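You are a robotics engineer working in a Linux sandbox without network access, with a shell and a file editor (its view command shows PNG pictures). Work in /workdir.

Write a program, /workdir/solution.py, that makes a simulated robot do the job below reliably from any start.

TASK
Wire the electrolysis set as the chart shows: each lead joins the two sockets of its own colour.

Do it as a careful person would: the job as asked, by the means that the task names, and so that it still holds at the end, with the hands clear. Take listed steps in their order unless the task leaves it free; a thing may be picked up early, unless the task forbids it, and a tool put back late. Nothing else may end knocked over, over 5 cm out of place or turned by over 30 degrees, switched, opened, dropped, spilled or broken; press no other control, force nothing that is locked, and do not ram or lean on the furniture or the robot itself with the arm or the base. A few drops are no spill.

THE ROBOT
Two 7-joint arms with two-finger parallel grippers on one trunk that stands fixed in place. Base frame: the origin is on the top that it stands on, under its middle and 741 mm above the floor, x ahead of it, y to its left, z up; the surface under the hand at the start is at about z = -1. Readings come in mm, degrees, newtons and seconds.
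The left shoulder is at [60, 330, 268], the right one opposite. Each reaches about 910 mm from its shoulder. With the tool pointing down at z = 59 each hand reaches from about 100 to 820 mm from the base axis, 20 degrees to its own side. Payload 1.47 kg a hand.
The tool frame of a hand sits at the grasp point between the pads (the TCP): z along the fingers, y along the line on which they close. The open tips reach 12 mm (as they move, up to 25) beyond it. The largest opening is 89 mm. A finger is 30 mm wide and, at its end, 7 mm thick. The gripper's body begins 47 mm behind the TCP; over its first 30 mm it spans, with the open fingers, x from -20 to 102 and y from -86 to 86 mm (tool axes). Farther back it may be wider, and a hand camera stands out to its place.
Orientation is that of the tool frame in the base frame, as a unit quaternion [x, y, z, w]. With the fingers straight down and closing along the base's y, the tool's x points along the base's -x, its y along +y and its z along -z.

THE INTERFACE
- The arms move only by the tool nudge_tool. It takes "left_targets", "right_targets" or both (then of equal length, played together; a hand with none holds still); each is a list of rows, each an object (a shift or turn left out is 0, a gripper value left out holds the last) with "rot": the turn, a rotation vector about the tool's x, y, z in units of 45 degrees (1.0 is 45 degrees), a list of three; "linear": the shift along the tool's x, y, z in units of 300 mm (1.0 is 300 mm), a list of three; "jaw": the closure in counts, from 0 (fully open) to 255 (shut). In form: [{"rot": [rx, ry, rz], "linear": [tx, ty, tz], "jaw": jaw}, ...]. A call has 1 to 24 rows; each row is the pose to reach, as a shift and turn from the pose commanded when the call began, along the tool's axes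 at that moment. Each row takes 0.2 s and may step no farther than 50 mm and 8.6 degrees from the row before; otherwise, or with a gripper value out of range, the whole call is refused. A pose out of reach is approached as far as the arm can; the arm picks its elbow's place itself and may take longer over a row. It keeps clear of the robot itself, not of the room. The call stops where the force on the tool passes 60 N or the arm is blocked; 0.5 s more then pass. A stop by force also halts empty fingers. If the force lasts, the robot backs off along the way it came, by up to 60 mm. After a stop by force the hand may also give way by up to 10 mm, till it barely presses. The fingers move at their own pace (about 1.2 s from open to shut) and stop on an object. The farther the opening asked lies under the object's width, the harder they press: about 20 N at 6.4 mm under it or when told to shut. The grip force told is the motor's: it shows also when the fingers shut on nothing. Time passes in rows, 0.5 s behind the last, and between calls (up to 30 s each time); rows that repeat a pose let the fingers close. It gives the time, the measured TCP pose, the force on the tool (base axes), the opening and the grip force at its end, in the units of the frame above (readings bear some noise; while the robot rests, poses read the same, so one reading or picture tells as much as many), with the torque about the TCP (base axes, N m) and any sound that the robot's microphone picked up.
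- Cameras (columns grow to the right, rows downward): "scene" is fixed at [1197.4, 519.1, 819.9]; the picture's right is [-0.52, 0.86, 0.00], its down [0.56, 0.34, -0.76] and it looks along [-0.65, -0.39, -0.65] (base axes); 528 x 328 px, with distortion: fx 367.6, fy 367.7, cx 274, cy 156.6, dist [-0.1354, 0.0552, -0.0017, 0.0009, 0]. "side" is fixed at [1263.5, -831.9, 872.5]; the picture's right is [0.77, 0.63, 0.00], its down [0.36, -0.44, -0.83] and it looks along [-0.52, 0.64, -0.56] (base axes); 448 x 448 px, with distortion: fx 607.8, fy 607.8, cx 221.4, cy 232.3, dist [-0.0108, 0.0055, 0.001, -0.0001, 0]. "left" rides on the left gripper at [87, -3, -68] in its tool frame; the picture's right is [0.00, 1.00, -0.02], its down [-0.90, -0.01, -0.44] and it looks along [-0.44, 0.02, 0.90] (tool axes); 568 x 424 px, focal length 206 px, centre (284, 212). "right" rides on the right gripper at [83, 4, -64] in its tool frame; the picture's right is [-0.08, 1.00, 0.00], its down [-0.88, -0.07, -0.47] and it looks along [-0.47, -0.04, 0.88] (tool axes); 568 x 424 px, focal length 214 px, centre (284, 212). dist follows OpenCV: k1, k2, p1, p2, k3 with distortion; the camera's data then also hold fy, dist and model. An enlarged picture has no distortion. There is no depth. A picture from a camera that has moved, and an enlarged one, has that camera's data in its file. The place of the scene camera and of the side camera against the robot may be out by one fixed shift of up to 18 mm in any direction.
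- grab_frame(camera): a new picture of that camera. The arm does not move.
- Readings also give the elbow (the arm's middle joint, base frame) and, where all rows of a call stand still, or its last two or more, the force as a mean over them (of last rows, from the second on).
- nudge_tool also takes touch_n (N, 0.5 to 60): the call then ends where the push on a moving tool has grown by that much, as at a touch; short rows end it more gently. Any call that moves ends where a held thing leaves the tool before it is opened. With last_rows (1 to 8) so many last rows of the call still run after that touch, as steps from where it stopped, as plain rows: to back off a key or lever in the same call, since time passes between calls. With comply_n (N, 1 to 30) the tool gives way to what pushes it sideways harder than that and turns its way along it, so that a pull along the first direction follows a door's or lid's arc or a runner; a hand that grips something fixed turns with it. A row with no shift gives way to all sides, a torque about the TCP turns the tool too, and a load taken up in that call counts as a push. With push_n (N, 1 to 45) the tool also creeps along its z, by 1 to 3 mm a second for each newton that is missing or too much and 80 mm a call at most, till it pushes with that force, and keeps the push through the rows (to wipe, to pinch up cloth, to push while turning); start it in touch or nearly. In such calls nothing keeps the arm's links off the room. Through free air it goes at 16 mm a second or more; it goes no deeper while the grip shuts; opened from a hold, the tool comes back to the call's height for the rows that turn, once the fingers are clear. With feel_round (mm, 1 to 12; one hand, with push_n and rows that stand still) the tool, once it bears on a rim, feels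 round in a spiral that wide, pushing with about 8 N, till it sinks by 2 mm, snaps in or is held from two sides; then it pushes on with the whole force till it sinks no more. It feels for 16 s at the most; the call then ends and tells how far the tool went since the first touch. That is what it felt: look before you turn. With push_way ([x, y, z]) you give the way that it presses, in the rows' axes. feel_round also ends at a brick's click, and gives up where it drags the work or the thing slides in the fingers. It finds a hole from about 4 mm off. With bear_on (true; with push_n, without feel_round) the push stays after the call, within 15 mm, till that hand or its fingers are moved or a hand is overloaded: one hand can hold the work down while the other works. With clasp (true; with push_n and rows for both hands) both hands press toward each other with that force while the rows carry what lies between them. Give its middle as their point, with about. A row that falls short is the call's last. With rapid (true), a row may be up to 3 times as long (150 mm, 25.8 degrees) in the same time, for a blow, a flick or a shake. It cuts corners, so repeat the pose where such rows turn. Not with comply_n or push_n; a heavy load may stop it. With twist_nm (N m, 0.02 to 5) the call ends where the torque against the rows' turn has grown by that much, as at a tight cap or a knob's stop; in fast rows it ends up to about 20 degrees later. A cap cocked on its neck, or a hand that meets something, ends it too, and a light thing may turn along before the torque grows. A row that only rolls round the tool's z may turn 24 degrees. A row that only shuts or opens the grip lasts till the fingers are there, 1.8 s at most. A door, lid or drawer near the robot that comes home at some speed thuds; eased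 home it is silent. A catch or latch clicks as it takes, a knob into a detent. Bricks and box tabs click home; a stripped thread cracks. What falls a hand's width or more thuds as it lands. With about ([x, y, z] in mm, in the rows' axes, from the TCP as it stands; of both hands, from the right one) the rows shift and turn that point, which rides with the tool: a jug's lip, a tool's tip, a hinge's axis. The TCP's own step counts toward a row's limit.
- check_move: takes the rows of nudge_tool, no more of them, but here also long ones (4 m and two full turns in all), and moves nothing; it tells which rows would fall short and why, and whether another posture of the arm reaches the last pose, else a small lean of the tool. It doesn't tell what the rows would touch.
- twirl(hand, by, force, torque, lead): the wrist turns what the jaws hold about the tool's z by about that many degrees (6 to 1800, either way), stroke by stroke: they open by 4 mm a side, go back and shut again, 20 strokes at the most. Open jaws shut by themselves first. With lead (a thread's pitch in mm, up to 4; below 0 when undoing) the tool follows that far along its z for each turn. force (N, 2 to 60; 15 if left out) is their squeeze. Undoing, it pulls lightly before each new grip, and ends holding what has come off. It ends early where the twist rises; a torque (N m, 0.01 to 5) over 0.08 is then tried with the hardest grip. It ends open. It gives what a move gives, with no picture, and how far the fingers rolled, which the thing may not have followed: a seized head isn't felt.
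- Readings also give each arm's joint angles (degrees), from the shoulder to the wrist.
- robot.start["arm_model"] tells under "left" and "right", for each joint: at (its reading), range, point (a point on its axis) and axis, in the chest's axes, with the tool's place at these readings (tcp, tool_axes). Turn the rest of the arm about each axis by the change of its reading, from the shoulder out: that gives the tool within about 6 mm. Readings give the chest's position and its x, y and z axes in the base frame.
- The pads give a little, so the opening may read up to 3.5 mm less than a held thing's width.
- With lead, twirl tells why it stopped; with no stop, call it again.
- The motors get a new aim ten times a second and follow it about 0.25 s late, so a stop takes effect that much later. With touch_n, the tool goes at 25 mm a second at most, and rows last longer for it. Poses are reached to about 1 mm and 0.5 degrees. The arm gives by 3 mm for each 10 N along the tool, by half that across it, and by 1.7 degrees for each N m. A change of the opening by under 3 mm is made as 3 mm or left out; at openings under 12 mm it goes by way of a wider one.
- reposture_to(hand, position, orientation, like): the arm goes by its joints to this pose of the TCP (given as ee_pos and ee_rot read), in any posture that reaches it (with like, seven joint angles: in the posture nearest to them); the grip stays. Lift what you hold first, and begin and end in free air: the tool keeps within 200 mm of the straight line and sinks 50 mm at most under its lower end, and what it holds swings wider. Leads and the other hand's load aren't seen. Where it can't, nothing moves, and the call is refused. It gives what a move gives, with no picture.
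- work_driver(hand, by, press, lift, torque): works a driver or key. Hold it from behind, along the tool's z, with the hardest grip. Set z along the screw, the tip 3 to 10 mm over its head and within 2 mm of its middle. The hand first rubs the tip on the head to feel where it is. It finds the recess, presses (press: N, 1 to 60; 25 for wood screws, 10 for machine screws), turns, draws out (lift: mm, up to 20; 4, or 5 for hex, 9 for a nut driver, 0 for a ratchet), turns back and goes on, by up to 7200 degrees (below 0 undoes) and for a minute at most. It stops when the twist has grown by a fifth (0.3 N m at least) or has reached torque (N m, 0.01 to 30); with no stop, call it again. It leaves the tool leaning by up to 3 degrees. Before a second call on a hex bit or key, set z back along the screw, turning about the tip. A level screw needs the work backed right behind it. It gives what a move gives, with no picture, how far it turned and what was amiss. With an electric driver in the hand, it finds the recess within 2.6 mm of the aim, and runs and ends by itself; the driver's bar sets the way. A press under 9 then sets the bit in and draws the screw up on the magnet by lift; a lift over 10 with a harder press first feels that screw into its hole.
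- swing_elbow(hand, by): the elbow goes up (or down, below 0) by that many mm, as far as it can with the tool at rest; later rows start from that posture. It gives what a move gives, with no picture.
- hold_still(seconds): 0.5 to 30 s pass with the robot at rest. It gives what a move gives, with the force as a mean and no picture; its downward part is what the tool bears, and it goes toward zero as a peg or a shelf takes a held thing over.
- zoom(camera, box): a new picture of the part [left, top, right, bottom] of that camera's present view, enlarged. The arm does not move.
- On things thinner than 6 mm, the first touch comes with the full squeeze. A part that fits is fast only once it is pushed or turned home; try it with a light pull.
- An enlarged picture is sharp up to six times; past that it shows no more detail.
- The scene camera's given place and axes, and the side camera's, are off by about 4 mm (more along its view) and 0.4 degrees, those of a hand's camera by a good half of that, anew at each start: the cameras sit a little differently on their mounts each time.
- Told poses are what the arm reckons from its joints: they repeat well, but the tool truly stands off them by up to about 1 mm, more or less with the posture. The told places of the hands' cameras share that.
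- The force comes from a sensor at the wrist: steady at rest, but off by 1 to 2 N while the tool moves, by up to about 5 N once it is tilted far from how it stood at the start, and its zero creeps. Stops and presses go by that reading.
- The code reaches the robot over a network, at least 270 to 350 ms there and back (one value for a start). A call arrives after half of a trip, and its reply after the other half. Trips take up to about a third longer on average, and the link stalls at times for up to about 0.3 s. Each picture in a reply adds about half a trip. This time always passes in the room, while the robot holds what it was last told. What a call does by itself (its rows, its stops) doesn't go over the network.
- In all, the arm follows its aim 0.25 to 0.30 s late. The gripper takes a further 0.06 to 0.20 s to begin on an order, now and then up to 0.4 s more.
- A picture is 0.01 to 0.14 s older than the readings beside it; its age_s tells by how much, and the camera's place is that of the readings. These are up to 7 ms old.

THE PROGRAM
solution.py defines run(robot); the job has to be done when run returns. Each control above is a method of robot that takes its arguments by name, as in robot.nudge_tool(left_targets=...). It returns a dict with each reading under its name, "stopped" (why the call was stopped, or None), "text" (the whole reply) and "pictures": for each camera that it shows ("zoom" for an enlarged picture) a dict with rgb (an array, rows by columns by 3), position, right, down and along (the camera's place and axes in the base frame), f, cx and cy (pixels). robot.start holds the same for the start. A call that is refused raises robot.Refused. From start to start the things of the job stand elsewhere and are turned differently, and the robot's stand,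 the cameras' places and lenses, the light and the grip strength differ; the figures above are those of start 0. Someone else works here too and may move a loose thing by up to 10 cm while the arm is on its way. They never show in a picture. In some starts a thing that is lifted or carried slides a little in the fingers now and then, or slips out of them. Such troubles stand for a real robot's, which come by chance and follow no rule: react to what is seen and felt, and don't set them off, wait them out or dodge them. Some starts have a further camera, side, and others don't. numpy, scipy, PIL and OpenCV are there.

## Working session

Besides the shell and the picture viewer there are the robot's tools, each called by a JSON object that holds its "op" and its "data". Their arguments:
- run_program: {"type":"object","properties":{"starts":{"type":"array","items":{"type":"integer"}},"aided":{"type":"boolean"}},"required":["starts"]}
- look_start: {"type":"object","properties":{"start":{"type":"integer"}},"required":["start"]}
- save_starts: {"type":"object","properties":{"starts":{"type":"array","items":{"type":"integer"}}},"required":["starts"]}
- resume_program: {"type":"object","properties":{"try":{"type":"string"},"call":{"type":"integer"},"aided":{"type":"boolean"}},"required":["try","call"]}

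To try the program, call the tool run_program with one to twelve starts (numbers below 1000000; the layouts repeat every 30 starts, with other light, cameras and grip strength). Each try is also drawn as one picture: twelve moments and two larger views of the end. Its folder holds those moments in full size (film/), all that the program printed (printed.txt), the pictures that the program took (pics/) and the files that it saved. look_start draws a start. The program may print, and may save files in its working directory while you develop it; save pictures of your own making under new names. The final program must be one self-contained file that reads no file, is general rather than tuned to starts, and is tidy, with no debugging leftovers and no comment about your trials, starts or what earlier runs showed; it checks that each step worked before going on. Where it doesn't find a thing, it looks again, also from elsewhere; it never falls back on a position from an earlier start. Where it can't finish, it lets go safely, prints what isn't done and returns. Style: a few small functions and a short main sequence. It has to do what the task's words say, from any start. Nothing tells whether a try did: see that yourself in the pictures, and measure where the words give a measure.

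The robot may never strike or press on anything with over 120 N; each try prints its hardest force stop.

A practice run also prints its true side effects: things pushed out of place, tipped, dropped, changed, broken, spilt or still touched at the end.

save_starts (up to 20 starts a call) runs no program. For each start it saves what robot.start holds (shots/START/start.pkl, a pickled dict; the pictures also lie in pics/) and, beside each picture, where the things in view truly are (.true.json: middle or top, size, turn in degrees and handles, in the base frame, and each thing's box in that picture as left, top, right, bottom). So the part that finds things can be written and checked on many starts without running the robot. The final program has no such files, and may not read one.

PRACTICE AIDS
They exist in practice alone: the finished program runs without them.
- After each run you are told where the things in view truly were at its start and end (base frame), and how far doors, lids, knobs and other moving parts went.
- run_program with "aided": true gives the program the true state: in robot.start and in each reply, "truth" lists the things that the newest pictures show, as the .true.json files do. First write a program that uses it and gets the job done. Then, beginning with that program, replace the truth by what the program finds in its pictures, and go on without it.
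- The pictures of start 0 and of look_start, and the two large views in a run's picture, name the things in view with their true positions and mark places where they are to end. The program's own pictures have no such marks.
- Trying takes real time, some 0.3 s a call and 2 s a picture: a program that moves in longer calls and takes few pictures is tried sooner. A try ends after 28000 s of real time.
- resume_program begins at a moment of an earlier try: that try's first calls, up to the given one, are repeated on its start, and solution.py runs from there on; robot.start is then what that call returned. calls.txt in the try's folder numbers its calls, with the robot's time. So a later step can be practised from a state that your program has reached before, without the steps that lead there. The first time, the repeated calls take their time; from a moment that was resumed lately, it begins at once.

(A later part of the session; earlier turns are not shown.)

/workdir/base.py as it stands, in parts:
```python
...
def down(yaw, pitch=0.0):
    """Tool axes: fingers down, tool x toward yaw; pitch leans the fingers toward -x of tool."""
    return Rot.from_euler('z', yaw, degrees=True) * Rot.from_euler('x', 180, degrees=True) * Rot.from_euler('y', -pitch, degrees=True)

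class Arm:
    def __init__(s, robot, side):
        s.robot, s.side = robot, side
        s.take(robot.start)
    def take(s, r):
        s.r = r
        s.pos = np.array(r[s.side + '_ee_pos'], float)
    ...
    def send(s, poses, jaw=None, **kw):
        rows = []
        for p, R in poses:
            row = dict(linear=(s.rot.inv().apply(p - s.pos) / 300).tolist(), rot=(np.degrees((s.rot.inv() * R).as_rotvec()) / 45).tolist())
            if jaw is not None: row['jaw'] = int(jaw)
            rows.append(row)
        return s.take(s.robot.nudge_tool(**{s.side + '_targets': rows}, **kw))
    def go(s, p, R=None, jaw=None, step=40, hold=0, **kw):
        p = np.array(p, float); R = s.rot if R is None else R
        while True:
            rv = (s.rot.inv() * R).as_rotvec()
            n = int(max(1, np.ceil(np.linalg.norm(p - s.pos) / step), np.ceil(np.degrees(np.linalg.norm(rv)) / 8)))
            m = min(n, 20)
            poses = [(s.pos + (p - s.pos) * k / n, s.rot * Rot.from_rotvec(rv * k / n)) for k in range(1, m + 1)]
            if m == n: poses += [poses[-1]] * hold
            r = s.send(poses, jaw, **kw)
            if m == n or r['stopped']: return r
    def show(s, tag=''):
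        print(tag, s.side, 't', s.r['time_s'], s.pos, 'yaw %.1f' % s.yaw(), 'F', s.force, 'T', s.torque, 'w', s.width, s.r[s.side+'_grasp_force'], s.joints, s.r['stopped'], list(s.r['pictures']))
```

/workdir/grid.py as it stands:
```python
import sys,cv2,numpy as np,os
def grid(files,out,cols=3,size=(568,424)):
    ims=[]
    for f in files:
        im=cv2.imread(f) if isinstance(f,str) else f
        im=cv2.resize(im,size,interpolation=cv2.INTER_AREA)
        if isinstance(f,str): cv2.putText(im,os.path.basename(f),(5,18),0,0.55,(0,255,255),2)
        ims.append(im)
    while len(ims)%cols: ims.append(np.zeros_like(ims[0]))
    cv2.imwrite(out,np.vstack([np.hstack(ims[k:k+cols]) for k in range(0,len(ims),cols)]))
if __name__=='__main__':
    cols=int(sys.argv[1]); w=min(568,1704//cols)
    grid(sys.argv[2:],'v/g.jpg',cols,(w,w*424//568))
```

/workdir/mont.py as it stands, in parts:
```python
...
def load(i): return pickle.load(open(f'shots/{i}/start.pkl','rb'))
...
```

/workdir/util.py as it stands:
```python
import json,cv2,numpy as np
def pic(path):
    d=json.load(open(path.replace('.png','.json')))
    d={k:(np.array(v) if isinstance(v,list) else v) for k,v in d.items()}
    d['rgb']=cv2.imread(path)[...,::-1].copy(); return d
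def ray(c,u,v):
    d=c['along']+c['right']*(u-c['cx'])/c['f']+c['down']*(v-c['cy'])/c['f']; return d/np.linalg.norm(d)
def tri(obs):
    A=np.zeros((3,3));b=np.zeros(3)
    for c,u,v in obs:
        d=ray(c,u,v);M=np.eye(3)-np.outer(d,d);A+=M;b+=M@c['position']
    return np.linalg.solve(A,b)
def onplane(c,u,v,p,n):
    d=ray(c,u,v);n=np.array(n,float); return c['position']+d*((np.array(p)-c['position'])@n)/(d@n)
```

View /workdir/v/a.png

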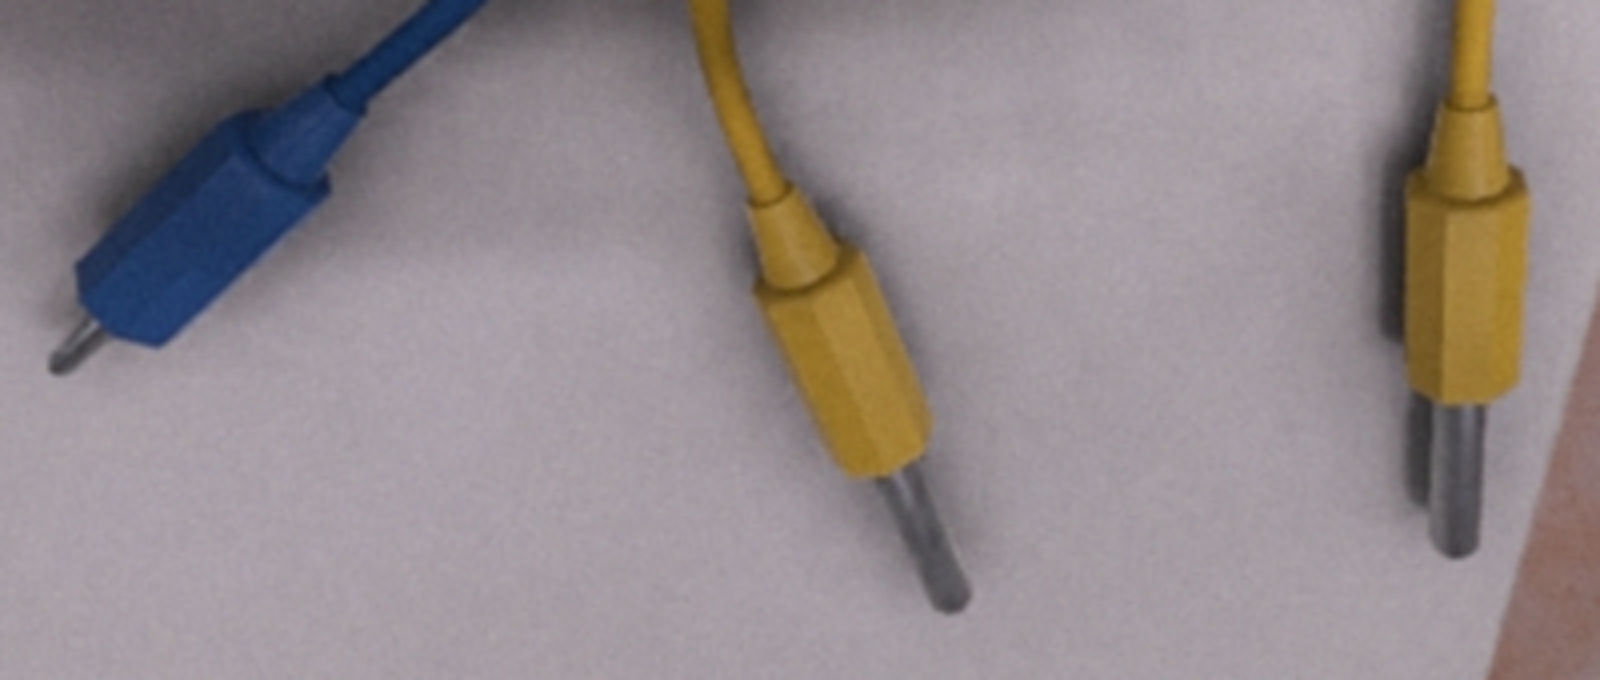

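```bash
cd /workdir; cat >> base.py <<'E'

def project(c, P):
    d = np.asarray(P, float) - c['position']
    x, y = d @ c['right'] / (d @ c['along']), d @ c['down'] / (d @ c['along'])
    if 'dist' in c:
        k1, k2, p1, p2, k3 = c['dist']; r2 = x * x + y * y; g = 1 + k1 * r2 + k2 * r2 * r2
        x, y = x * g + 2 * p1 * x * y + p2 * (r2 + 2 * x * x), y * g + p1 * (r2 + 2 * y * y) + 2 * p2 * x * y
    return np.stack([c['cx'] + c['f'] * x, c['cy'] + c.get('fy', c['f']) * y], -1)

def camnow(robot, name, arm=None):
    c = dict(robot.start['pictures'][name])
    if arm is not None:
        R0 = Rot.from_quat(robot.start[name + '_ee_rot']); p0 = np.array(robot.start[name + '_ee_pos'])
        D = arm.rot * R0.inv()
        c['position'] = arm.pos + D.apply(c['position'] - p0)
        for k in ('right', 'down', 'along'): c[k] = D.apply(c[k])
    return c

def zoom_at(robot, name, P, k, arm=None):
    c = camnow(robot, name, arm); h, w = c['rgb'].shape[:2]
    u, v = project(c, P); a, b = w / k / 2, h / k / 2
    u, v = np.clip(u, a, w - a), np.clip(v, b, h - b)
    return robot.zoom(camera=name, box=[float(u - a), float(v - b), float(u + a), float(v + b)])
def jaw(w): return int(np.clip(round(255 * (1 - w / 89)), 0, 255))
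def tr(r, *names):
    for t in r.get('truth', []):
        if any(n in t['name'] for n in names): print('   ', t['name'], t['centre'], t.get('yaw'), t.get('tilt'))
E
cat base.py > solution.py; cat >> solution.py <<'E'
def run(robot):
    L, R = Arm(robot, 'left'), Arm(robot, 'right')
    R.go([560, -200, 120], down(90))
    for w in (89, 50, 35, 25, 12, 0):
        R.go([560, -200, 32], down(90), jaw=jaw(w), hold=2); R.show('open %d jaw %d' % (w, jaw(w)))
        R.go([560, -200, -5], down(90), step=2, touch_n=3); R.show('touch')
    print(R.r['text'])
    R.go([560, -200, 80], down(90), jaw=jaw(30))
    d = np.array([0.183, -0.983, 0]); g = np.array([677, -452, 0]) - 14 * d
    yaw = np.degrees(np.arctan2(-d[1], -d[0]))
    R.go(g + [0, 0, 50], down(yaw)); R.show()
    zoom_at(robot, 'right', g, 3, R)
    R.go(g + [0, 0, 10], down(yaw), step=2, touch_n=3); R.show('touch')
    R.go(R.pos + [0, 0, 3], down(yaw)); R.show('up')
    zoom_at(robot, 'right', g, 3, R)
    R.go(R.pos, jaw=255, hold=1); R.show('shut')
    zoom_at(robot, 'right', g, 3, R)
    zoom_at(robot, 'side', g, 6)
    R.go(R.pos + [0, 0, 60]); R.show('lift')
    R.go([500, -279, 60], down(-1)); R.show('front')
    L.go([520, -50, 200], down(-80)); L.show()
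    L.go([520, -50, 200], down(0)); L.show()
    L.go([490, -130, 60], down(90, 30)); L.show()
    r = robot.grab_frame(camera='left'); tr(r, 'yellow plug', 'foot')
    zoom_at(robot, 'left', R.pos + [-30, 0, -19], 5, L)
    zoom_at(robot, 'right', R.pos + [-30, 0, -19], 3, R)
    zoom_at(robot, 'side', R.pos + [-30, 0, -19], 6)
    zoom_at(robot, 'side', R.pos + [-30, 0, -19], 2)
E
```

```text
(no output)
```

{"op": "run_program", "data": {"starts": [7], "aided": true}}

```text
start 7: the program ran to its end; ended at 59 s after 32 calls; force stops 0; side effects: epil yellow lead a is still touched; epil unit is still touched; picture: runs/005_start7/film.png
truly, at the start (base frame, mm): red lead middle [645.0, 255.0, -2.0]; red plug middle [611.0, 145.0, 1.0], turned 155.0 degrees; red plug middle [601.0, 176.0, 1.0], turned -10.0 degrees; yellow lead middle [624.0, -344.0, 0.0]; yellow plug middle [677.0, -452.0, 1.0], turned -168.0 degrees; yellow plug middle [607.0, -460.0, 1.0], turned -165.0 degrees; blue lead middle [561.0, -337.0, -2.0]; blue plug middle [532.0, -432.0, 1.0], turned 133.0 degrees; blue plug middle [469.0, -411.0, 1.0], turned -44.0 degrees; black lead middle [559.0, 215.0, -3.0]; black plug middle [580.0, 131.0, 1.0], turned -16.0 degrees; black plug middle [555.0, 101.0, 1.0], turned -55.0 degrees; battery block middle [385.0, -173.0, 36.0], turned 89.0 degrees; foot switch middle [384.0, -279.0, 36.0], turned 89.0 degrees; electrolysis unit middle [386.0, -10.0, 46.0], turned 89.0 degrees; hand electrode middle [388.0, 154.0, 41.0], turned 89.0 degrees
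truly, at the end (base frame, mm): red lead middle [645.0, 255.0, -2.0]; red plug middle [611.0, 145.0, 1.0], turned 155.0 degrees; red plug middle [601.0, 176.0, 1.0], turned -10.0 degrees; yellow lead middle [596.0, -282.0, 9.0]; yellow plug middle [484.0, -279.0, 40.0], turned 94.0 degrees; yellow plug middle [607.0, -396.0, 1.0], turned -172.0 degrees; blue lead middle [561.0, -337.0, -2.0]; blue plug middle [532.0, -432.0, 1.0], turned 136.0 degrees; blue plug middle [469.0, -411.0, 1.0], turned -45.0 degrees; black lead middle [559.0, 215.0, -3.0]; black plug middle [580.0, 131.0, 1.0], turned -16.0 degrees; black plug middle [555.0, 101.0, 1.0], turned -55.0 degrees; battery block middle [385.0, -173.0, 36.0], turned 89.0 degrees; foot switch middle [384.0, -279.0, 36.0], turned 89.0 degrees; electrolysis unit middle [386.0, -10.0, 46.0], turned 89.0 degrees; electrolysis board middle [392.0, -10.0, -2.0], turned 89.0 degrees
0, 0.0, 0.0]
left_force: [0.0, -0.1, 0.0]
left_torque: [0.01, 0.0, -0.01]
left_grip_width: 88.8
left_grasp_force: 0.1
left_joint angles: [49.0, -16.0, -10.7, 111.0, -3.0, 84.7, -141.1]
left_elbow: [47.1, 360.0, 564.0]
right_ee_pos: [560.3, -200.3, 18.8]
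right_ee_rot: [0.707, 0.707, 0.001, 0.0]
right_force: [-0.1, 0.0, 0.4]
right_torque: [0.0, -0.01, 0.01]
right_grip_width: 0.0
right_grasp_force: 23.2
right_joint angles: [46.3, 32.7, -32.8, 116.5, 28.1, 38.5, -94.9]
right_elbow: [216.1, -208.1, 491.0]
right joints allow a turn about the tool's z of: [290.0, -140.0]
chest position: [-0.3, -0.0, 268.1]
chest axes: [[1.0, 0.0, 0.0], [0.0, 1.0, 0.0], [0.0, 0.0, 1.0]]
stopped in row 9 (right hand): the force on the tool changed by as much as was asked; the commanded pose now lies on the row's line, as far along as the tool got
 right t 33.1 [ 674.6 -438.5   49.8] yaw 100.4 F [-0.1  0.2 -0.1] T [-0.02 -0.03 -0.01] w 30.0 0.1 [14.4, 46.7, -32.4, 86.5, 28.6, 55.1, -126.8] None []
touch right t 37.9 [ 674.4 -437.4   19.2] yaw 100.3 F [0.1 0.2 0. ] T [-0.06  0.01  0.  ] w 30.0 0.1 [13.4, 49.4, -30.6, 86.8, 29.5, 51.9, -127.2] stopped in row 17 (right hand): the force on the tool changed by as much as was asked; the commanded pose now lies on the row's line, as far along as the tool got []
up right t 38.9 [ 674.2 -437.4   22.3] yaw 100.8 F [ 0.  -0.1 -0.3] T [ 0.01 -0.01 -0.01] w 30.0 0.1 [13.4, 49.1, -30.6, 86.9, 29.3, 52.1, -127.5] None []
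shut right t 41.2 [ 674.3 -437.4   22.3] yaw 100.8 F [-0.1 -0.1 -0.1] T [ 0.01  0.   -0.01] w 13.7 27.8 [13.4, 49.1, -30.6, 86.9, 29.3, 52.1, -127.5] None []
lift right t 43.6 [ 674.8 -437.7   82.2] yaw 100.8 F [ 0.1  0.  -0.2] T [0.   0.01 0.  ] w 13.7 28.3 [14.1, 43.4, -32.1, 85.8, 25.6, 58.2, -125.5] None []
front right t 47.1 [ 499.4 -279.1   60.7] yaw -1.3 F [ 0.2 -0.1 -0.3] T [ 0.    0.03 -0.01] w 13.7 27.8 [68.9, 24.6, -62.3, 132.2, 34.2, 41.4, -17.0] None []
 left t 50.5 [520.8 -50.7 200.3] yaw -79.7 F [ 0.  -0.3  0.2] T [ 0.03 -0.01  0.  ] w 88.8 0.1 [47.6, 26.4, -10.3, 86.6, 4.9, 67.5, -43.2] None []
 left t 53.4 [519.1 -49.  199.2] yaw -0.3 F [0.1 0.2 0. ] T [-0.02  0.03 -0.01] w 88.8 0.0 [57.8, 27.3, -23.2, 87.4, 11.3, 67.6, 32.3] None []
 left t 56.7 [ 491.3 -130.5   60.7] yaw 90.0 F [ 0.4 -0.5  1.3] T [0.04 0.13 0.02] w 88.8 0.1 [58.1, 35.4, -17.5, 104.1, 61.9, 35.0, 85.3] None []
    yellow plug [484.0, -279.0, 40.0] 94.0 91
    yellow plug [607.0, -396.0, 1.0] -172.0 89
    foot switch [384.0, -279.0, 36.0] 89.0 0
```

```bash
cd /workdir; cut -c1-130 runs/005_start7/printed.txt | head -12; python3 grid.py 3 $(ls runs/005_start7/pics/*.png | grep -v 000_)
```

```text
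open 89 jaw 0 right t 5.2 [ 560.2 -200.    32.2] yaw 90.2 F [-0.2  0.3 -0.2] T [-0.04 -0.02  0.  ] w 88.8 0.1 [50.0, 31.9, -36.9, 
touch right t 9.0 [ 560.2 -199.7    6.7] yaw 90.2 F [0.3 0.1 0.2] T [-0.03  0.02  0.  ] w 88.8 0.0 [47.8, 34.9, -34.0, 116.4, 31.7
open 50 jaw 112 right t 10.5 [ 559.6 -200.1   31.2] yaw 89.6 F [-0.2  0.  -0.4] T [ 0.   -0.03  0.  ] w 50.0 0.0 [49.6, 32.0, -36.
touch right t 13.3 [ 560.7 -199.7   17.2] yaw 90.0 F [ 0.6 -0.1  0.2] T [-0.01  0.03 -0.01] w 50.0 0.2 [47.8, 33.6, -34.4, 116.2, 
open 35 jaw 155 right t 14.7 [ 559.2 -200.2   32. ] yaw 90.1 F [ 0.1  0.3 -0.5] T [-0.05  0.01  0.  ] w 34.9 0.0 [48.8, 31.4, -35.
touch right t 17.4 [ 560.  -199.6   18.9] yaw 90.1 F [-0.2  0.2  0.3] T [-0.04 -0.01  0.  ] w 34.9 0.0 [47.5, 33.1, -34.1, 116.3, 
open 25 jaw 183 right t 18.8 [ 560.  -200.2   31.7] yaw 90.0 F [0. 0. 0.] T [-0.01 -0.01 -0.01] w 24.8 0.0 [48.6, 31.3, -35.2, 117
touch right t 21.3 [ 559.6 -200.8   19.4] yaw 90.0 F [0.  0.  0.3] T [-0.01 -0.02  0.  ] w 24.8 0.1 [47.1, 32.8, -33.7, 116.7, 28.
open 12 jaw 221 right t 22.7 [ 559.5 -199.9   31.5] yaw 90.0 F [ 0.   0.1 -0.3] T [-0.02  0.01  0.  ] w 11.5 0.1 [47.8, 31.2, -34.
touch right t 25.3 [ 560.  -200.    19.2] yaw 90.0 F [-0.2  0.1  0.5] T [-0.03  0.02  0.  ] w 11.5 0.0 [46.8, 32.7, -33.3, 116.6, 
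open 0 jaw 255 right t 26.8 [ 560.1 -199.2   32.1] yaw 90.0 F [ 0.1  0.  -0.3] T [0.   0.01 0.  ] w 0.0 22.7 [47.5, 31.1, -34.2, 1
touch right t 29.4 [ 560.3 -200.3   18.8] yaw 90.0 F [-0.1  0.   0.4] T [ 0.   -0.01  0.01] w 0.0 23.2 [46.3, 32.7, -32.8, 116.5, 
```

View /workdir/v/g.jpg

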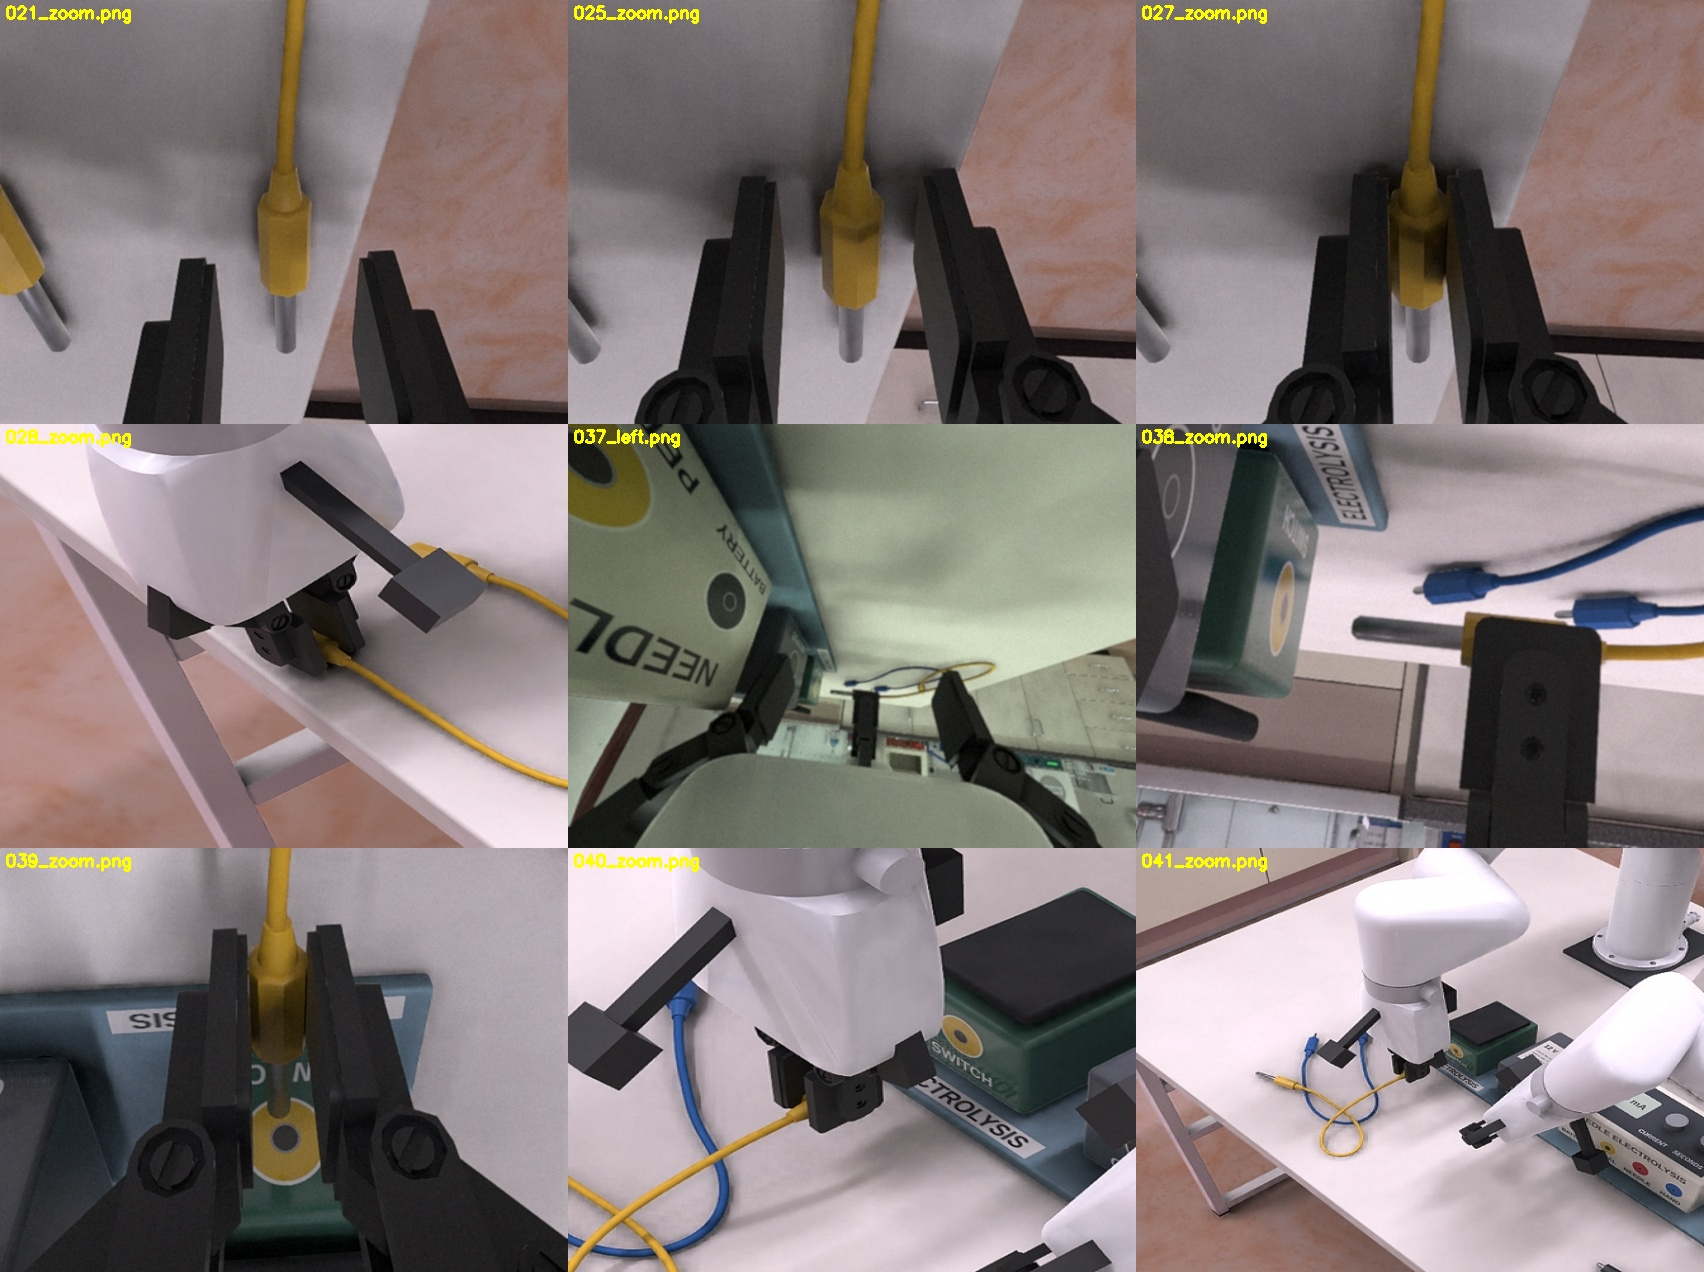

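```bash
cd /workdir; tail -12 runs/005_start7/calls.txt; cat base.py > solution.py; cat >> solution.py <<'E'
def run(robot):
    print(list(robot.start['pictures']), list(robot.start))
    R = Arm(robot, 'right')
    def sh(t): print(t, R.r['time_s'], R.pos, R.force, R.torque, R.width, (R.r['stopped'] or '')[:30])
    box=[190,230,380,372]
    R.go([486, -279.8, 61.2], down(-1)); sh('')
    r=robot.zoom(camera='right', box=box); tr(r,'yellow plug','foot')
    for x in range(482, 446, -3):
        R.go([x, -279.5, 61.2], down(-1), hold=2); sh(x)
    r=robot.zoom(camera='right', box=box); tr(r,'yellow plug','foot','board')
    R.go(R.pos, jaw=jaw(25), hold=1); sh('open')
    R.go(R.pos+[0,0,60]); sh('up')
    r=robot.grab_frame(camera='right'); tr(r,'yellow plug','foot','board')
    R.go(R.pos+[0,0,90]); sh('up')
    r=robot.grab_frame(camera='right')
    r=robot.grab_frame(camera='side')
    u,v=project(r['pictures']['side'],[440,-279,40])
    robot.zoom(camera='side', box=[u-37,v-37,u+37,v+37])
E
```

```text
21 41.5 s zoom
22 42.0 s zoom
23 43.6 s nudge_tool
24 47.1 s nudge_tool
25 50.5 s nudge_tool
26 53.4 s nudge_tool
27 56.7 s nudge_tool
28 57.0 s grab_frame
29 57.5 s zoom
30 57.9 s zoom
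31 58.3 s zoom
32 58.8 s zoom
```

{"op": "resume_program", "data": {"try": "005_start7", "call": 24, "aided": true}}

```text
start 7: the program ran to its end; ended at 74 s after 22 calls; force stops 0; side effects: none; picture: runs/006_start7/film.png
truly, at the start (base frame, mm): red lead middle [645.0, 255.0, -2.0]; red plug middle [611.0, 145.0, 1.0], turned 155.0 degrees; red plug middle [601.0, 176.0, 1.0], turned -10.0 degrees; yellow lead middle [624.0, -344.0, 0.0]; yellow plug middle [677.0, -452.0, 1.0], turned -168.0 degrees; yellow plug middle [607.0, -460.0, 1.0], turned -165.0 degrees; blue lead middle [561.0, -337.0, -2.0]; blue plug middle [532.0, -432.0, 1.0], turned 133.0 degrees; blue plug middle [469.0, -411.0, 1.0], turned -44.0 degrees; black lead middle [559.0, 215.0, -3.0]; black plug middle [580.0, 131.0, 1.0], turned -16.0 degrees; black plug middle [555.0, 101.0, 1.0], turned -55.0 degrees; battery block middle [385.0, -173.0, 36.0], turned 89.0 degrees; foot switch middle [384.0, -279.0, 36.0], turned 89.0 degrees; electrolysis unit middle [386.0, -10.0, 46.0], turned 89.0 degrees; hand electrode middle [388.0, 154.0, 41.0], turned 89.0 degrees
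truly, at the end (base frame, mm): red lead middle [645.0, 255.0, -2.0]; red plug middle [611.0, 145.0, 1.0], turned 155.0 degrees; red plug middle [601.0, 176.0, 1.0], turned -10.0 degrees; yellow lead middle [552.0, -276.0, 8.0]; yellow plug middle [435.0, -279.0, 37.0], turned 95.0 degrees; yellow plug middle [615.0, -376.0, 1.0], turned -176.0 degrees; blue lead middle [560.0, -336.0, -2.0]; blue plug middle [531.0, -432.0, 1.0], turned 137.0 degrees; blue plug middle [469.0, -411.0, 1.0], turned -45.0 degrees; black lead middle [559.0, 215.0, -3.0]; black plug middle [580.0, 131.0, 1.0], turned -16.0 degrees; black plug middle [555.0, 101.0, 1.0], turned -55.0 degrees; foot switch middle [366.0, -278.0, 36.0], turned 90.0 degrees; battery block middle [384.0, -173.0, 36.0], turned 89.0 degrees; electrolysis unit middle [386.0, -10.0, 46.0], turned 89.0 degrees; hand electrode middle [387.0, 154.0, 41.0], turned 89.0 degrees
[] ['stopped', 'text', 'time_s', 'left_ee_pos', 'left_ee_rot', 'left_force', 'left_torque', 'left_grip_width', 'left_grasp_force', 'left_joint angles', 'left_elbow', 'right_ee_pos', 'right_ee_rot', 'right_force', 'right_torque', 'right_grip_width', 'right_grasp_force', 'right_joint angles', 'right_elbow', "right joints allow a turn about the tool's z of", 'chest position', 'chest axes', 'truth', 'pictures', 'arm_model']
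 48.1 [ 486.3 -279.2   60.8] [ 0.   0.  -0.4] [0.   0.01 0.  ] 13.7 
    yellow plug [471.0, -279.0, 40.0] 92.0 90
    yellow plug [609.0, -392.0, 1.0] -171.0 89
    foot switch [384.0, -279.0, 36.0] 89.0 0
482 50.1 [ 482.5 -279.3   60.7] [ 0.2 -0.3 -0.5] [0.04 0.03 0.  ] 13.7 
479 51.5 [ 479.8 -279.3   61.8] [ 2.8 -0.5 -0.5] [-0.03 -0.04  0.02] 13.7 
476 53.0 [ 478.1 -280.1   62.5] [ 7.   0.  -0.5] [ 0.03 -0.12 -0.01] 13.7 
473 54.4 [ 470.4 -280.1   59.2] [ 2.8 -0.7 -1.8] [-0.01 -0.07  0.03] 13.7 
470 55.9 [ 469.8 -279.4   60.6] [ 2.6 -1.6 -3.2] [-0.05 -0.14  0.07] 13.7 
467 57.4 [ 466.4 -279.2   61.3] [ 0.9 -1.4 -3.6] [-0.03 -0.15  0.06] 13.7 
464 58.9 [ 464.1 -279.4   61.4] [ 1.3  0.5 -3.6] [-0.02 -0.16 -0.02] 13.7 
461 60.4 [ 461.2 -279.3   60.8] [ 0.7  0.6 -4.2] [ 0.01 -0.15 -0.03] 13.7 
458 61.8 [ 459.3 -279.9   62.9] [ 3.6  0.8 -2.7] [ 0.   -0.15 -0.04] 13.7 
455 63.3 [ 457.6 -279.6   62.4] [ 6.8 -0.1 -1.2] [ 0.   -0.15  0.  ] 13.7 
452 64.8 [ 449.8 -279.3   59.9] [ 4.2 -0.1 -2.5] [-0.02 -0.17  0.01] 13.7 
449 66.2 [ 449.3 -279.3   60.3] [ 4.   0.1 -3.7] [-0.03 -0.26  0.02] 13.7 
    yellow plug [434.0, -279.0, 39.0] 91.0 90
    yellow plug [615.0, -376.0, 1.0] 180.0 87
    foot switch [365.0, -278.0, 37.0] 90.0 2
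    electrolysis board [392.0, -10.0, -2.0] 89.0 0
open 68.8 [ 449.7 -279.5   60.6] [ 0.3  0.1 -0.4] [-0.01  0.05  0.  ] 25.6 
up 70.1 [ 447.9 -279.2  121.2] [-0.1 -0.1 -0.1] [ 0.02 -0.01  0.  ] 25.6 
    yellow plug [435.0, -279.0, 37.0] 95.0 91
    yellow plug [615.0, -376.0, 1.0] -176.0 87
    foot switch [366.0, -278.0, 36.0] 90.0 0
    electrolysis board [391.0, -10.0, -2.0] 89.0 0
up 72.0 [ 447.5 -279.4  211.1] [ 0.  -0.3 -0.3] [0.02 0.   0.  ] 25.2
```

```bash
cd /workdir; python3 - <<'E'
import re
s=open('base.py').read()
s=s.replace("""        s.take(robot.start)
""","""        s.take(robot.start)
        s.cp, s.cr = s.pos, s.rot
""")
s=s.replace("s.rot.inv().apply(p - s.pos)","s.cr.inv().apply(p - s.cp)").replace("np.degrees((s.rot.inv() * R).as_rotvec()) / 45","np.degrees((s.cr.inv() * R).as_rotvec()) / 45")
s=s.replace("""        return s.take(s.robot.nudge_tool(**{s.side + '_targets': rows}, **kw))
""","""        r = s.take(s.robot.nudge_tool(**{s.side + '_targets': rows}, **kw))
        s.cp, s.cr = (s.pos, s.rot) if r['stopped'] else poses[-1]
        extra = r['text'].split('chest axes')[1].split('\\n')[1:]
        if extra: print('   >>', extra)
        return r
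""")
s=s.replace("R = s.rot if R is None","R = s.cr if R is None").replace("rv = (s.rot.inv() * R)","rv = (s.cr.inv() * R)").replace("np.linalg.norm(p - s.pos) / step","np.linalg.norm(p - s.cp) / step").replace("(s.pos + (p - s.pos) * k / n, s.rot *","(s.cp + (p - s.cp) * k / n, s.cr *")
open('base.py','w').write(s)
E
cat base.py > solution.py; cat >> solution.py <<'E'
def run(robot):
    L, R = Arm(robot, 'left'), Arm(robot, 'right')
    R.go([560, -200, 200], down(90), jaw=255)
    R.go([600, -200, 120], down(90)); 
    L.go([520, 150, 300], down(-80))
    L.go([560, 150, 300], down(20))
    L.go([600, 100, 150], down(90,55)); L.show()
    zoom_at(robot, 'left', R.pos + [0, 0, 70], 2.2, L)
    R.go([600, -200, 120], down(0)); 
    zoom_at(robot, 'left', R.pos + [0, 0, 70], 2.2, L)
    L.go([500, 100, 250], down(20)); L.show()
    R.go([452, -279, 59], down(0)); R.show()
    L.go([450, 50, 250], down(-90)); L.show()
    H = down(-90, -35)
    L.go([360, -150, 200], H, jaw=255); L.show()
    tip = np.array([322, -279, 58.]); tcp = tip - H.apply([0, 0, 25])
    L.go(tcp - H.apply([0, 0, 70]), H); L.show()
    L.go(tcp, H, touch_n=8); L.show(); print(L.r['text'])
    r = robot.grab_frame(camera='left'); tr(r, 'chart', 'foot', 'unit')
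    robot.grab_frame(camera='scene')
    robot.grab_frame(camera='side')
    zoom_at(robot, 'side', tip, 3)
    zoom_at(robot, 'scene', tip, 3)
    R.go([500, -279, 59], down(0)); R.show()
    robot.grab_frame(camera='left')
E
```

```text
(no output)
```

{"op": "run_program", "data": {"starts": [7], "aided": true}}

```text
start 7: the program ran to its end; ended at 36 s after 21 calls; force stops 0; side effects: none; picture: runs/007_start7/film.png
truly, at the start (base frame, mm): red lead middle [645.0, 255.0, -2.0]; red plug middle [611.0, 145.0, 1.0], turned 155.0 degrees; red plug middle [601.0, 176.0, 1.0], turned -10.0 degrees; yellow lead middle [624.0, -344.0, 0.0]; yellow plug middle [677.0, -452.0, 1.0], turned -168.0 degrees; yellow plug middle [607.0, -460.0, 1.0], turned -165.0 degrees; blue lead middle [561.0, -337.0, -2.0]; blue plug middle [532.0, -432.0, 1.0], turned 133.0 degrees; blue plug middle [469.0, -411.0, 1.0], turned -44.0 degrees; black lead middle [559.0, 215.0, -3.0]; black plug middle [580.0, 131.0, 1.0], turned -16.0 degrees; black plug middle [555.0, 101.0, 1.0], turned -55.0 degrees; battery block middle [385.0, -173.0, 36.0], turned 89.0 degrees; foot switch middle [384.0, -279.0, 36.0], turned 89.0 degrees; electrolysis unit middle [386.0, -10.0, 46.0], turned 89.0 degrees; hand electrode middle [388.0, 154.0, 41.0], turned 89.0 degrees
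truly, at the end (base frame, mm): red lead middle [645.0, 255.0, -2.0]; red plug middle [611.0, 145.0, 1.0], turned 155.0 degrees; red plug middle [601.0, 176.0, 1.0], turned -10.0 degrees; yellow lead middle [624.0, -344.0, 0.0]; yellow plug middle [677.0, -452.0, 1.0], turned -168.0 degrees; yellow plug middle [607.0, -460.0, 1.0], turned -165.0 degrees; blue lead middle [561.0, -337.0, -2.0]; blue plug middle [532.0, -432.0, 1.0], turned 133.0 degrees; blue plug middle [469.0, -411.0, 1.0], turned -44.0 degrees; black lead middle [559.0, 215.0, -3.0]; black plug middle [580.0, 131.0, 1.0], turned -16.0 degrees; black plug middle [555.0, 101.0, 1.0], turned -55.0 degrees; foot switch middle [384.0, -279.0, 36.0], turned 89.0 degrees; battery block middle [385.0, -173.0, 36.0], turned 89.0 degrees; electrolysis unit middle [386.0, -10.0, 46.0], turned 89.0 degrees; electrolysis board middle [392.0, -10.0, -2.0], turned 89.0 degrees
 left t 14.6 [600.1 100.3 150. ] yaw 90.6 F [0.5 0.5 0.5] T [ 0.04  0.05 -0.06] w 88.8 0.0 [20.6, 27.7, -16.9, 106.2, 72.3, 68.3, 52.9] None []
 left t 21.8 [500.  100.4 250.3] yaw 20.0 F [ 0.1 -0.2  0.2] T [0.04 0.02 0.  ] w 88.8 0.0 [42.6, 4.2, -15.6, 108.5, 1.4, 67.1, 46.5] None []
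 right t 23.8 [ 452.2 -279.3   58.6] yaw 0.1 F [0.1 0.1 0. ] T [-0.01  0.02  0.  ] w 0.0 22.4 [82.2, 15.8, -72.8, 143.1, 27.3, 35.0, -12.9] None []
 left t 27.5 [450.   49.8 250.3] yaw -90.3 F [0.2 0.  0.2] T [0.01 0.03 0.  ] w 88.8 0.0 [42.7, 1.0, -7.0, 112.2, 0.0, 66.5, -54.5] None []
 left t 29.5 [ 360.2 -150.   199.7] yaw -90.0 F [0.1 0.2 0.5] T [ 0.01  0.01 -0.01] w 0.0 22.9 [49.5, 6.0, 5.2, 124.7, 44.9, 27.1, -72.1] None []
 left t 30.6 [ 355.5 -160.1  191.5] yaw -90.0 F [0.3 0.1 0.2] T [ 0.01  0.04 -0.03] w 0.0 22.5 [50.2, 7.7, 6.0, 124.1, 45.6, 25.3, -71.9] None []
 left t 31.7 [ 355.4 -160.2  191.1] yaw -90.1 F [0.4 0.  0.1] T [ 0.01  0.05 -0.04] w 0.0 23.1 [50.2, 7.8, 6.0, 124.1, 45.6, 25.3, -72.0] None []
time_s: 31.7
left_ee_pos: [355.4, -160.2, 191.1]
left_ee_rot: [-0.674, 0.675, -0.212, -0.211]
left_force: [0.4, 0.0, 0.1]
left_torque: [0.01, 0.05, -0.04]
left_grip_width: 0.0
left_grasp_force: 23.1
left_joint angles: [50.2, 7.8, 6.0, 124.1, 45.6, 25.3, -72.0]
left_elbow: [114.0, 255.9, 551.0]
left hand out of reach, approached as far as the arm can: row 1 (row 1: the arm would meet the other arm; short by 35.0 mm and 0.0 degrees)
right_ee_pos: [452.7, -279.1, 58.8]
right_ee_rot: [1.0, 0.001, 0.001, -0.002]
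right_force: [0.1, 0.1, -0.1]
right_torque: [-0.01, 0.02, 0.01]
right_grip_width: 0.0
right_grasp_force: 23.2
right_joint angles: [82.1, 15.9, -72.7, 143.0, 27.3, 35.2, -12.8]
right_elbow: [123.0, -243.1, 546.1]
left joints allow a turn about the tool's z of: [100.0, -250.0]
chest position: [-0.3, -0.0, 268.1]
chest axes: [[1.0, 0.0, 0.0], [0.0, 1.0, 0.0], [0.0, 0.0, 1.0]]
    foot switch [384.0, -279.0, 36.0] 89.0 0
    electrolysis unit [386.0, -10.0, 46.0] 89.0 0
 right t 35.2 [ 500.8 -278.4   59.3] yaw 0.1 F [ 0.   0.1 -0.1] T [-0.03 -0.01  0.  ] w 0.0 23.2 [67.4, 24.0, -60.6, 132.3, 33.4, 40.4, -17.6] None []
```

```bash
cd /workdir; python3 grid.py 3 $(ls runs/007_start7/pics/*.png | grep -v 000_ | head -6)
cat > kin.py <<'E'
import pickle,numpy as np
from scipy.spatial.transform import Rotation as Rot
AM=pickle.load(open('shots/0/start.pkl','rb'))['arm_model']
def fk(side,q):
    m=AM[side];R=Rot.identity();t=np.zeros(3);pts=[];ax=[]
    for a0,p,a,qq in zip(m['at'],m['point'],m['axis'],q):
        p=np.array(p);a=np.array(a)
        pts.append(R.apply(p)+t);ax.append(R.apply(a))
        D=Rot.from_rotvec(a*np.radians(qq-a0))
        t=t+R.apply(p-D.apply(p));R=R*D
    pts.append(R.apply(m['tcp'])+t)
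    return np.array(pts)+[0,0,268.1],np.array(ax),R.apply(m['tool_axes'])
if __name__=='__main__':
    np.set_printoptions(precision=0,suppress=True)
    print(fk('left',[50.2, 7.8, 6.0, 124.1, 45.6, 25.3, -72.0])[0])
    print(fk('right',[82.1, 15.9, -72.7, 143.0, 27.3, 35.2, -12.8])[0])
E
python3 kin.py
```

```text
[[  60.  330.  268.]
 [  60.  330.  268.]
 [  85.  299.  558.]
 [ 114.  256.  551.]
 [ 283.    0.  380.]
 [ 283.    0.  380.]
 [ 356.  -75.  314.]
 [ 356. -160.  191.]]
[[  60. -330.  268.]
 [  60. -330.  268.]
 [  71. -251.  550.]
 [ 123. -243.  546.]
 [ 378. -263.  306.]
 [ 378. -263.  306.]
 [ 452. -280.  209.]
 [ 453. -279.   59.]]
```

View /workdir/v/g.jpg

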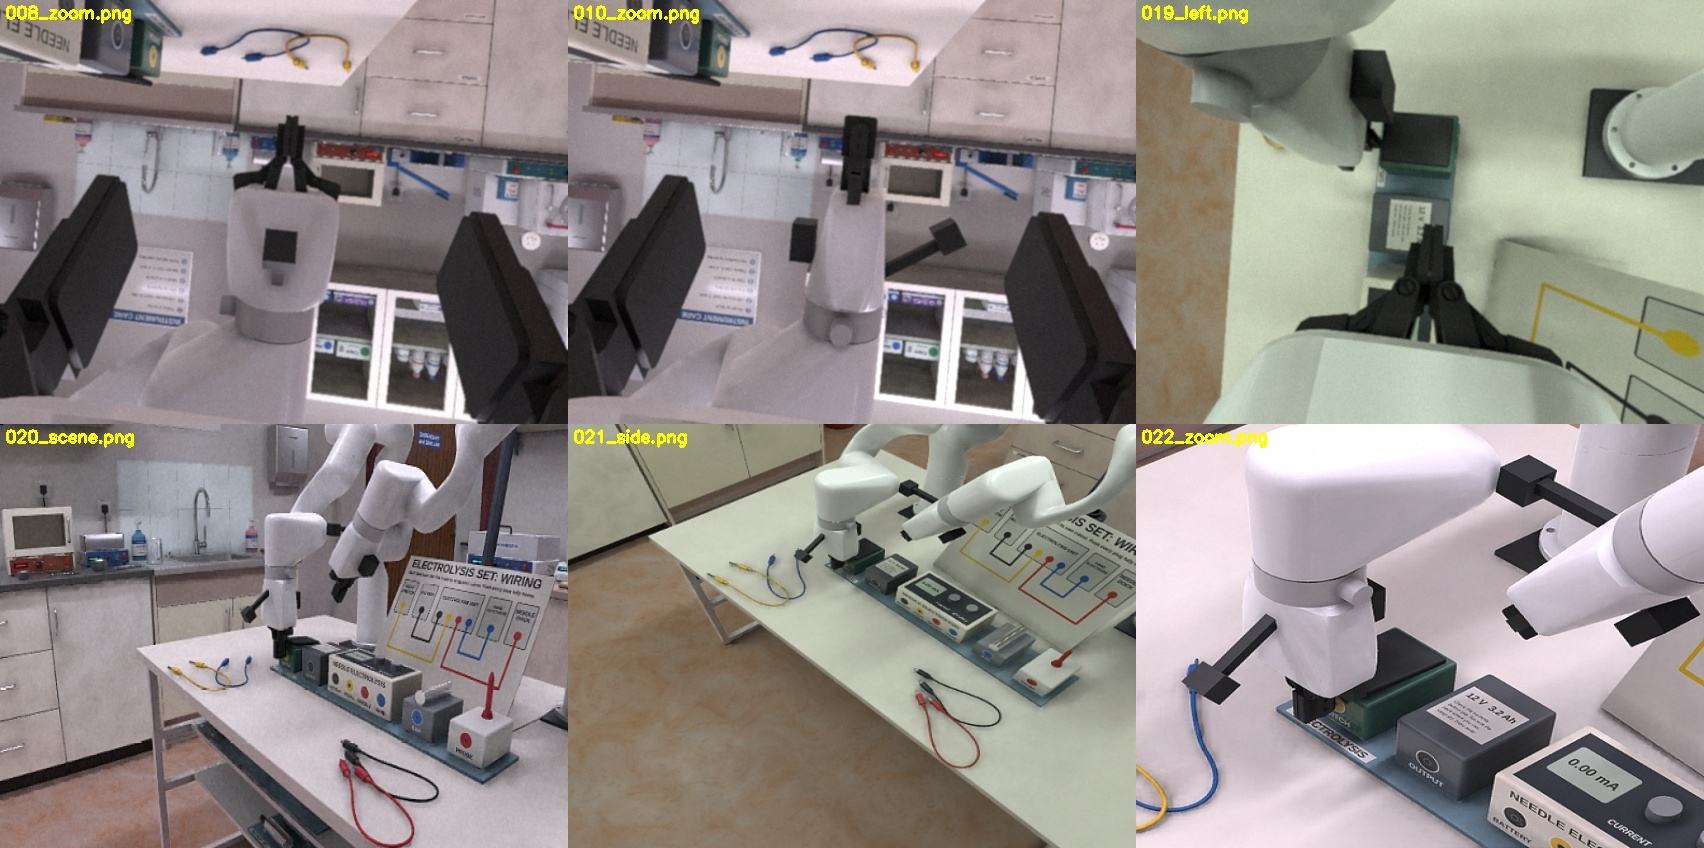

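```bash
cd /workdir; python3 - <<'E'
from util import *
from base import project
outs=[]
for n in ('008','010'):
    c=pic(f'runs/007_start7/pics/{n}_zoom.png')
    X,Z=np.meshgrid(np.arange(-120,120,1/3),np.arange(230,-20,-1/3))
    P=np.stack([600+X,-200+0*X,95+Z],-1)
    uv=project(c,P).astype(np.float32)
    im=cv2.remap(c['rgb'][...,::-1],uv[...,0],uv[...,1],cv2.INTER_CUBIC)
    for k in range(0,im.shape[1],60): cv2.line(im,(k,0),(k,750),(0,255,0),1); cv2.putText(im,str(k//3-120),(k,745),0,0.4,(0,0,255))
    for z in range(0,230,20): k=(230-z)*3; cv2.line(im,(0,k),(720,k),(0,255,0),1); cv2.putText(im,str(z),(0,k),0,0.4,(0,0,255))
    outs.append(im)
cv2.imwrite('v/a.png',np.hstack(outs))
a=pic('runs/007_start7/pics/021_side.png'); b=pic('runs/004_start7/pics/001_zoom.png')
l=pic('runs/007_start7/pics/019_left.png')
print('top left',tri([(b,107*528/568,53*328/424),(pic('shots/7/pics/000_side.png'),0,0)]) )
print('bottom corner',onplane(l,1505-1136,240,[0,0,-6],[0,0,1]))
E
python3 grid.py 3 shots/25/pics/000_{scene,side,left}.png shots/23/pics/000_{scene,side,left}.png
```

```text
top left [828.22267112 255.26424146 552.13763457]
bottom corner [ 243.69945112 -158.3071185    -6.        ]
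```

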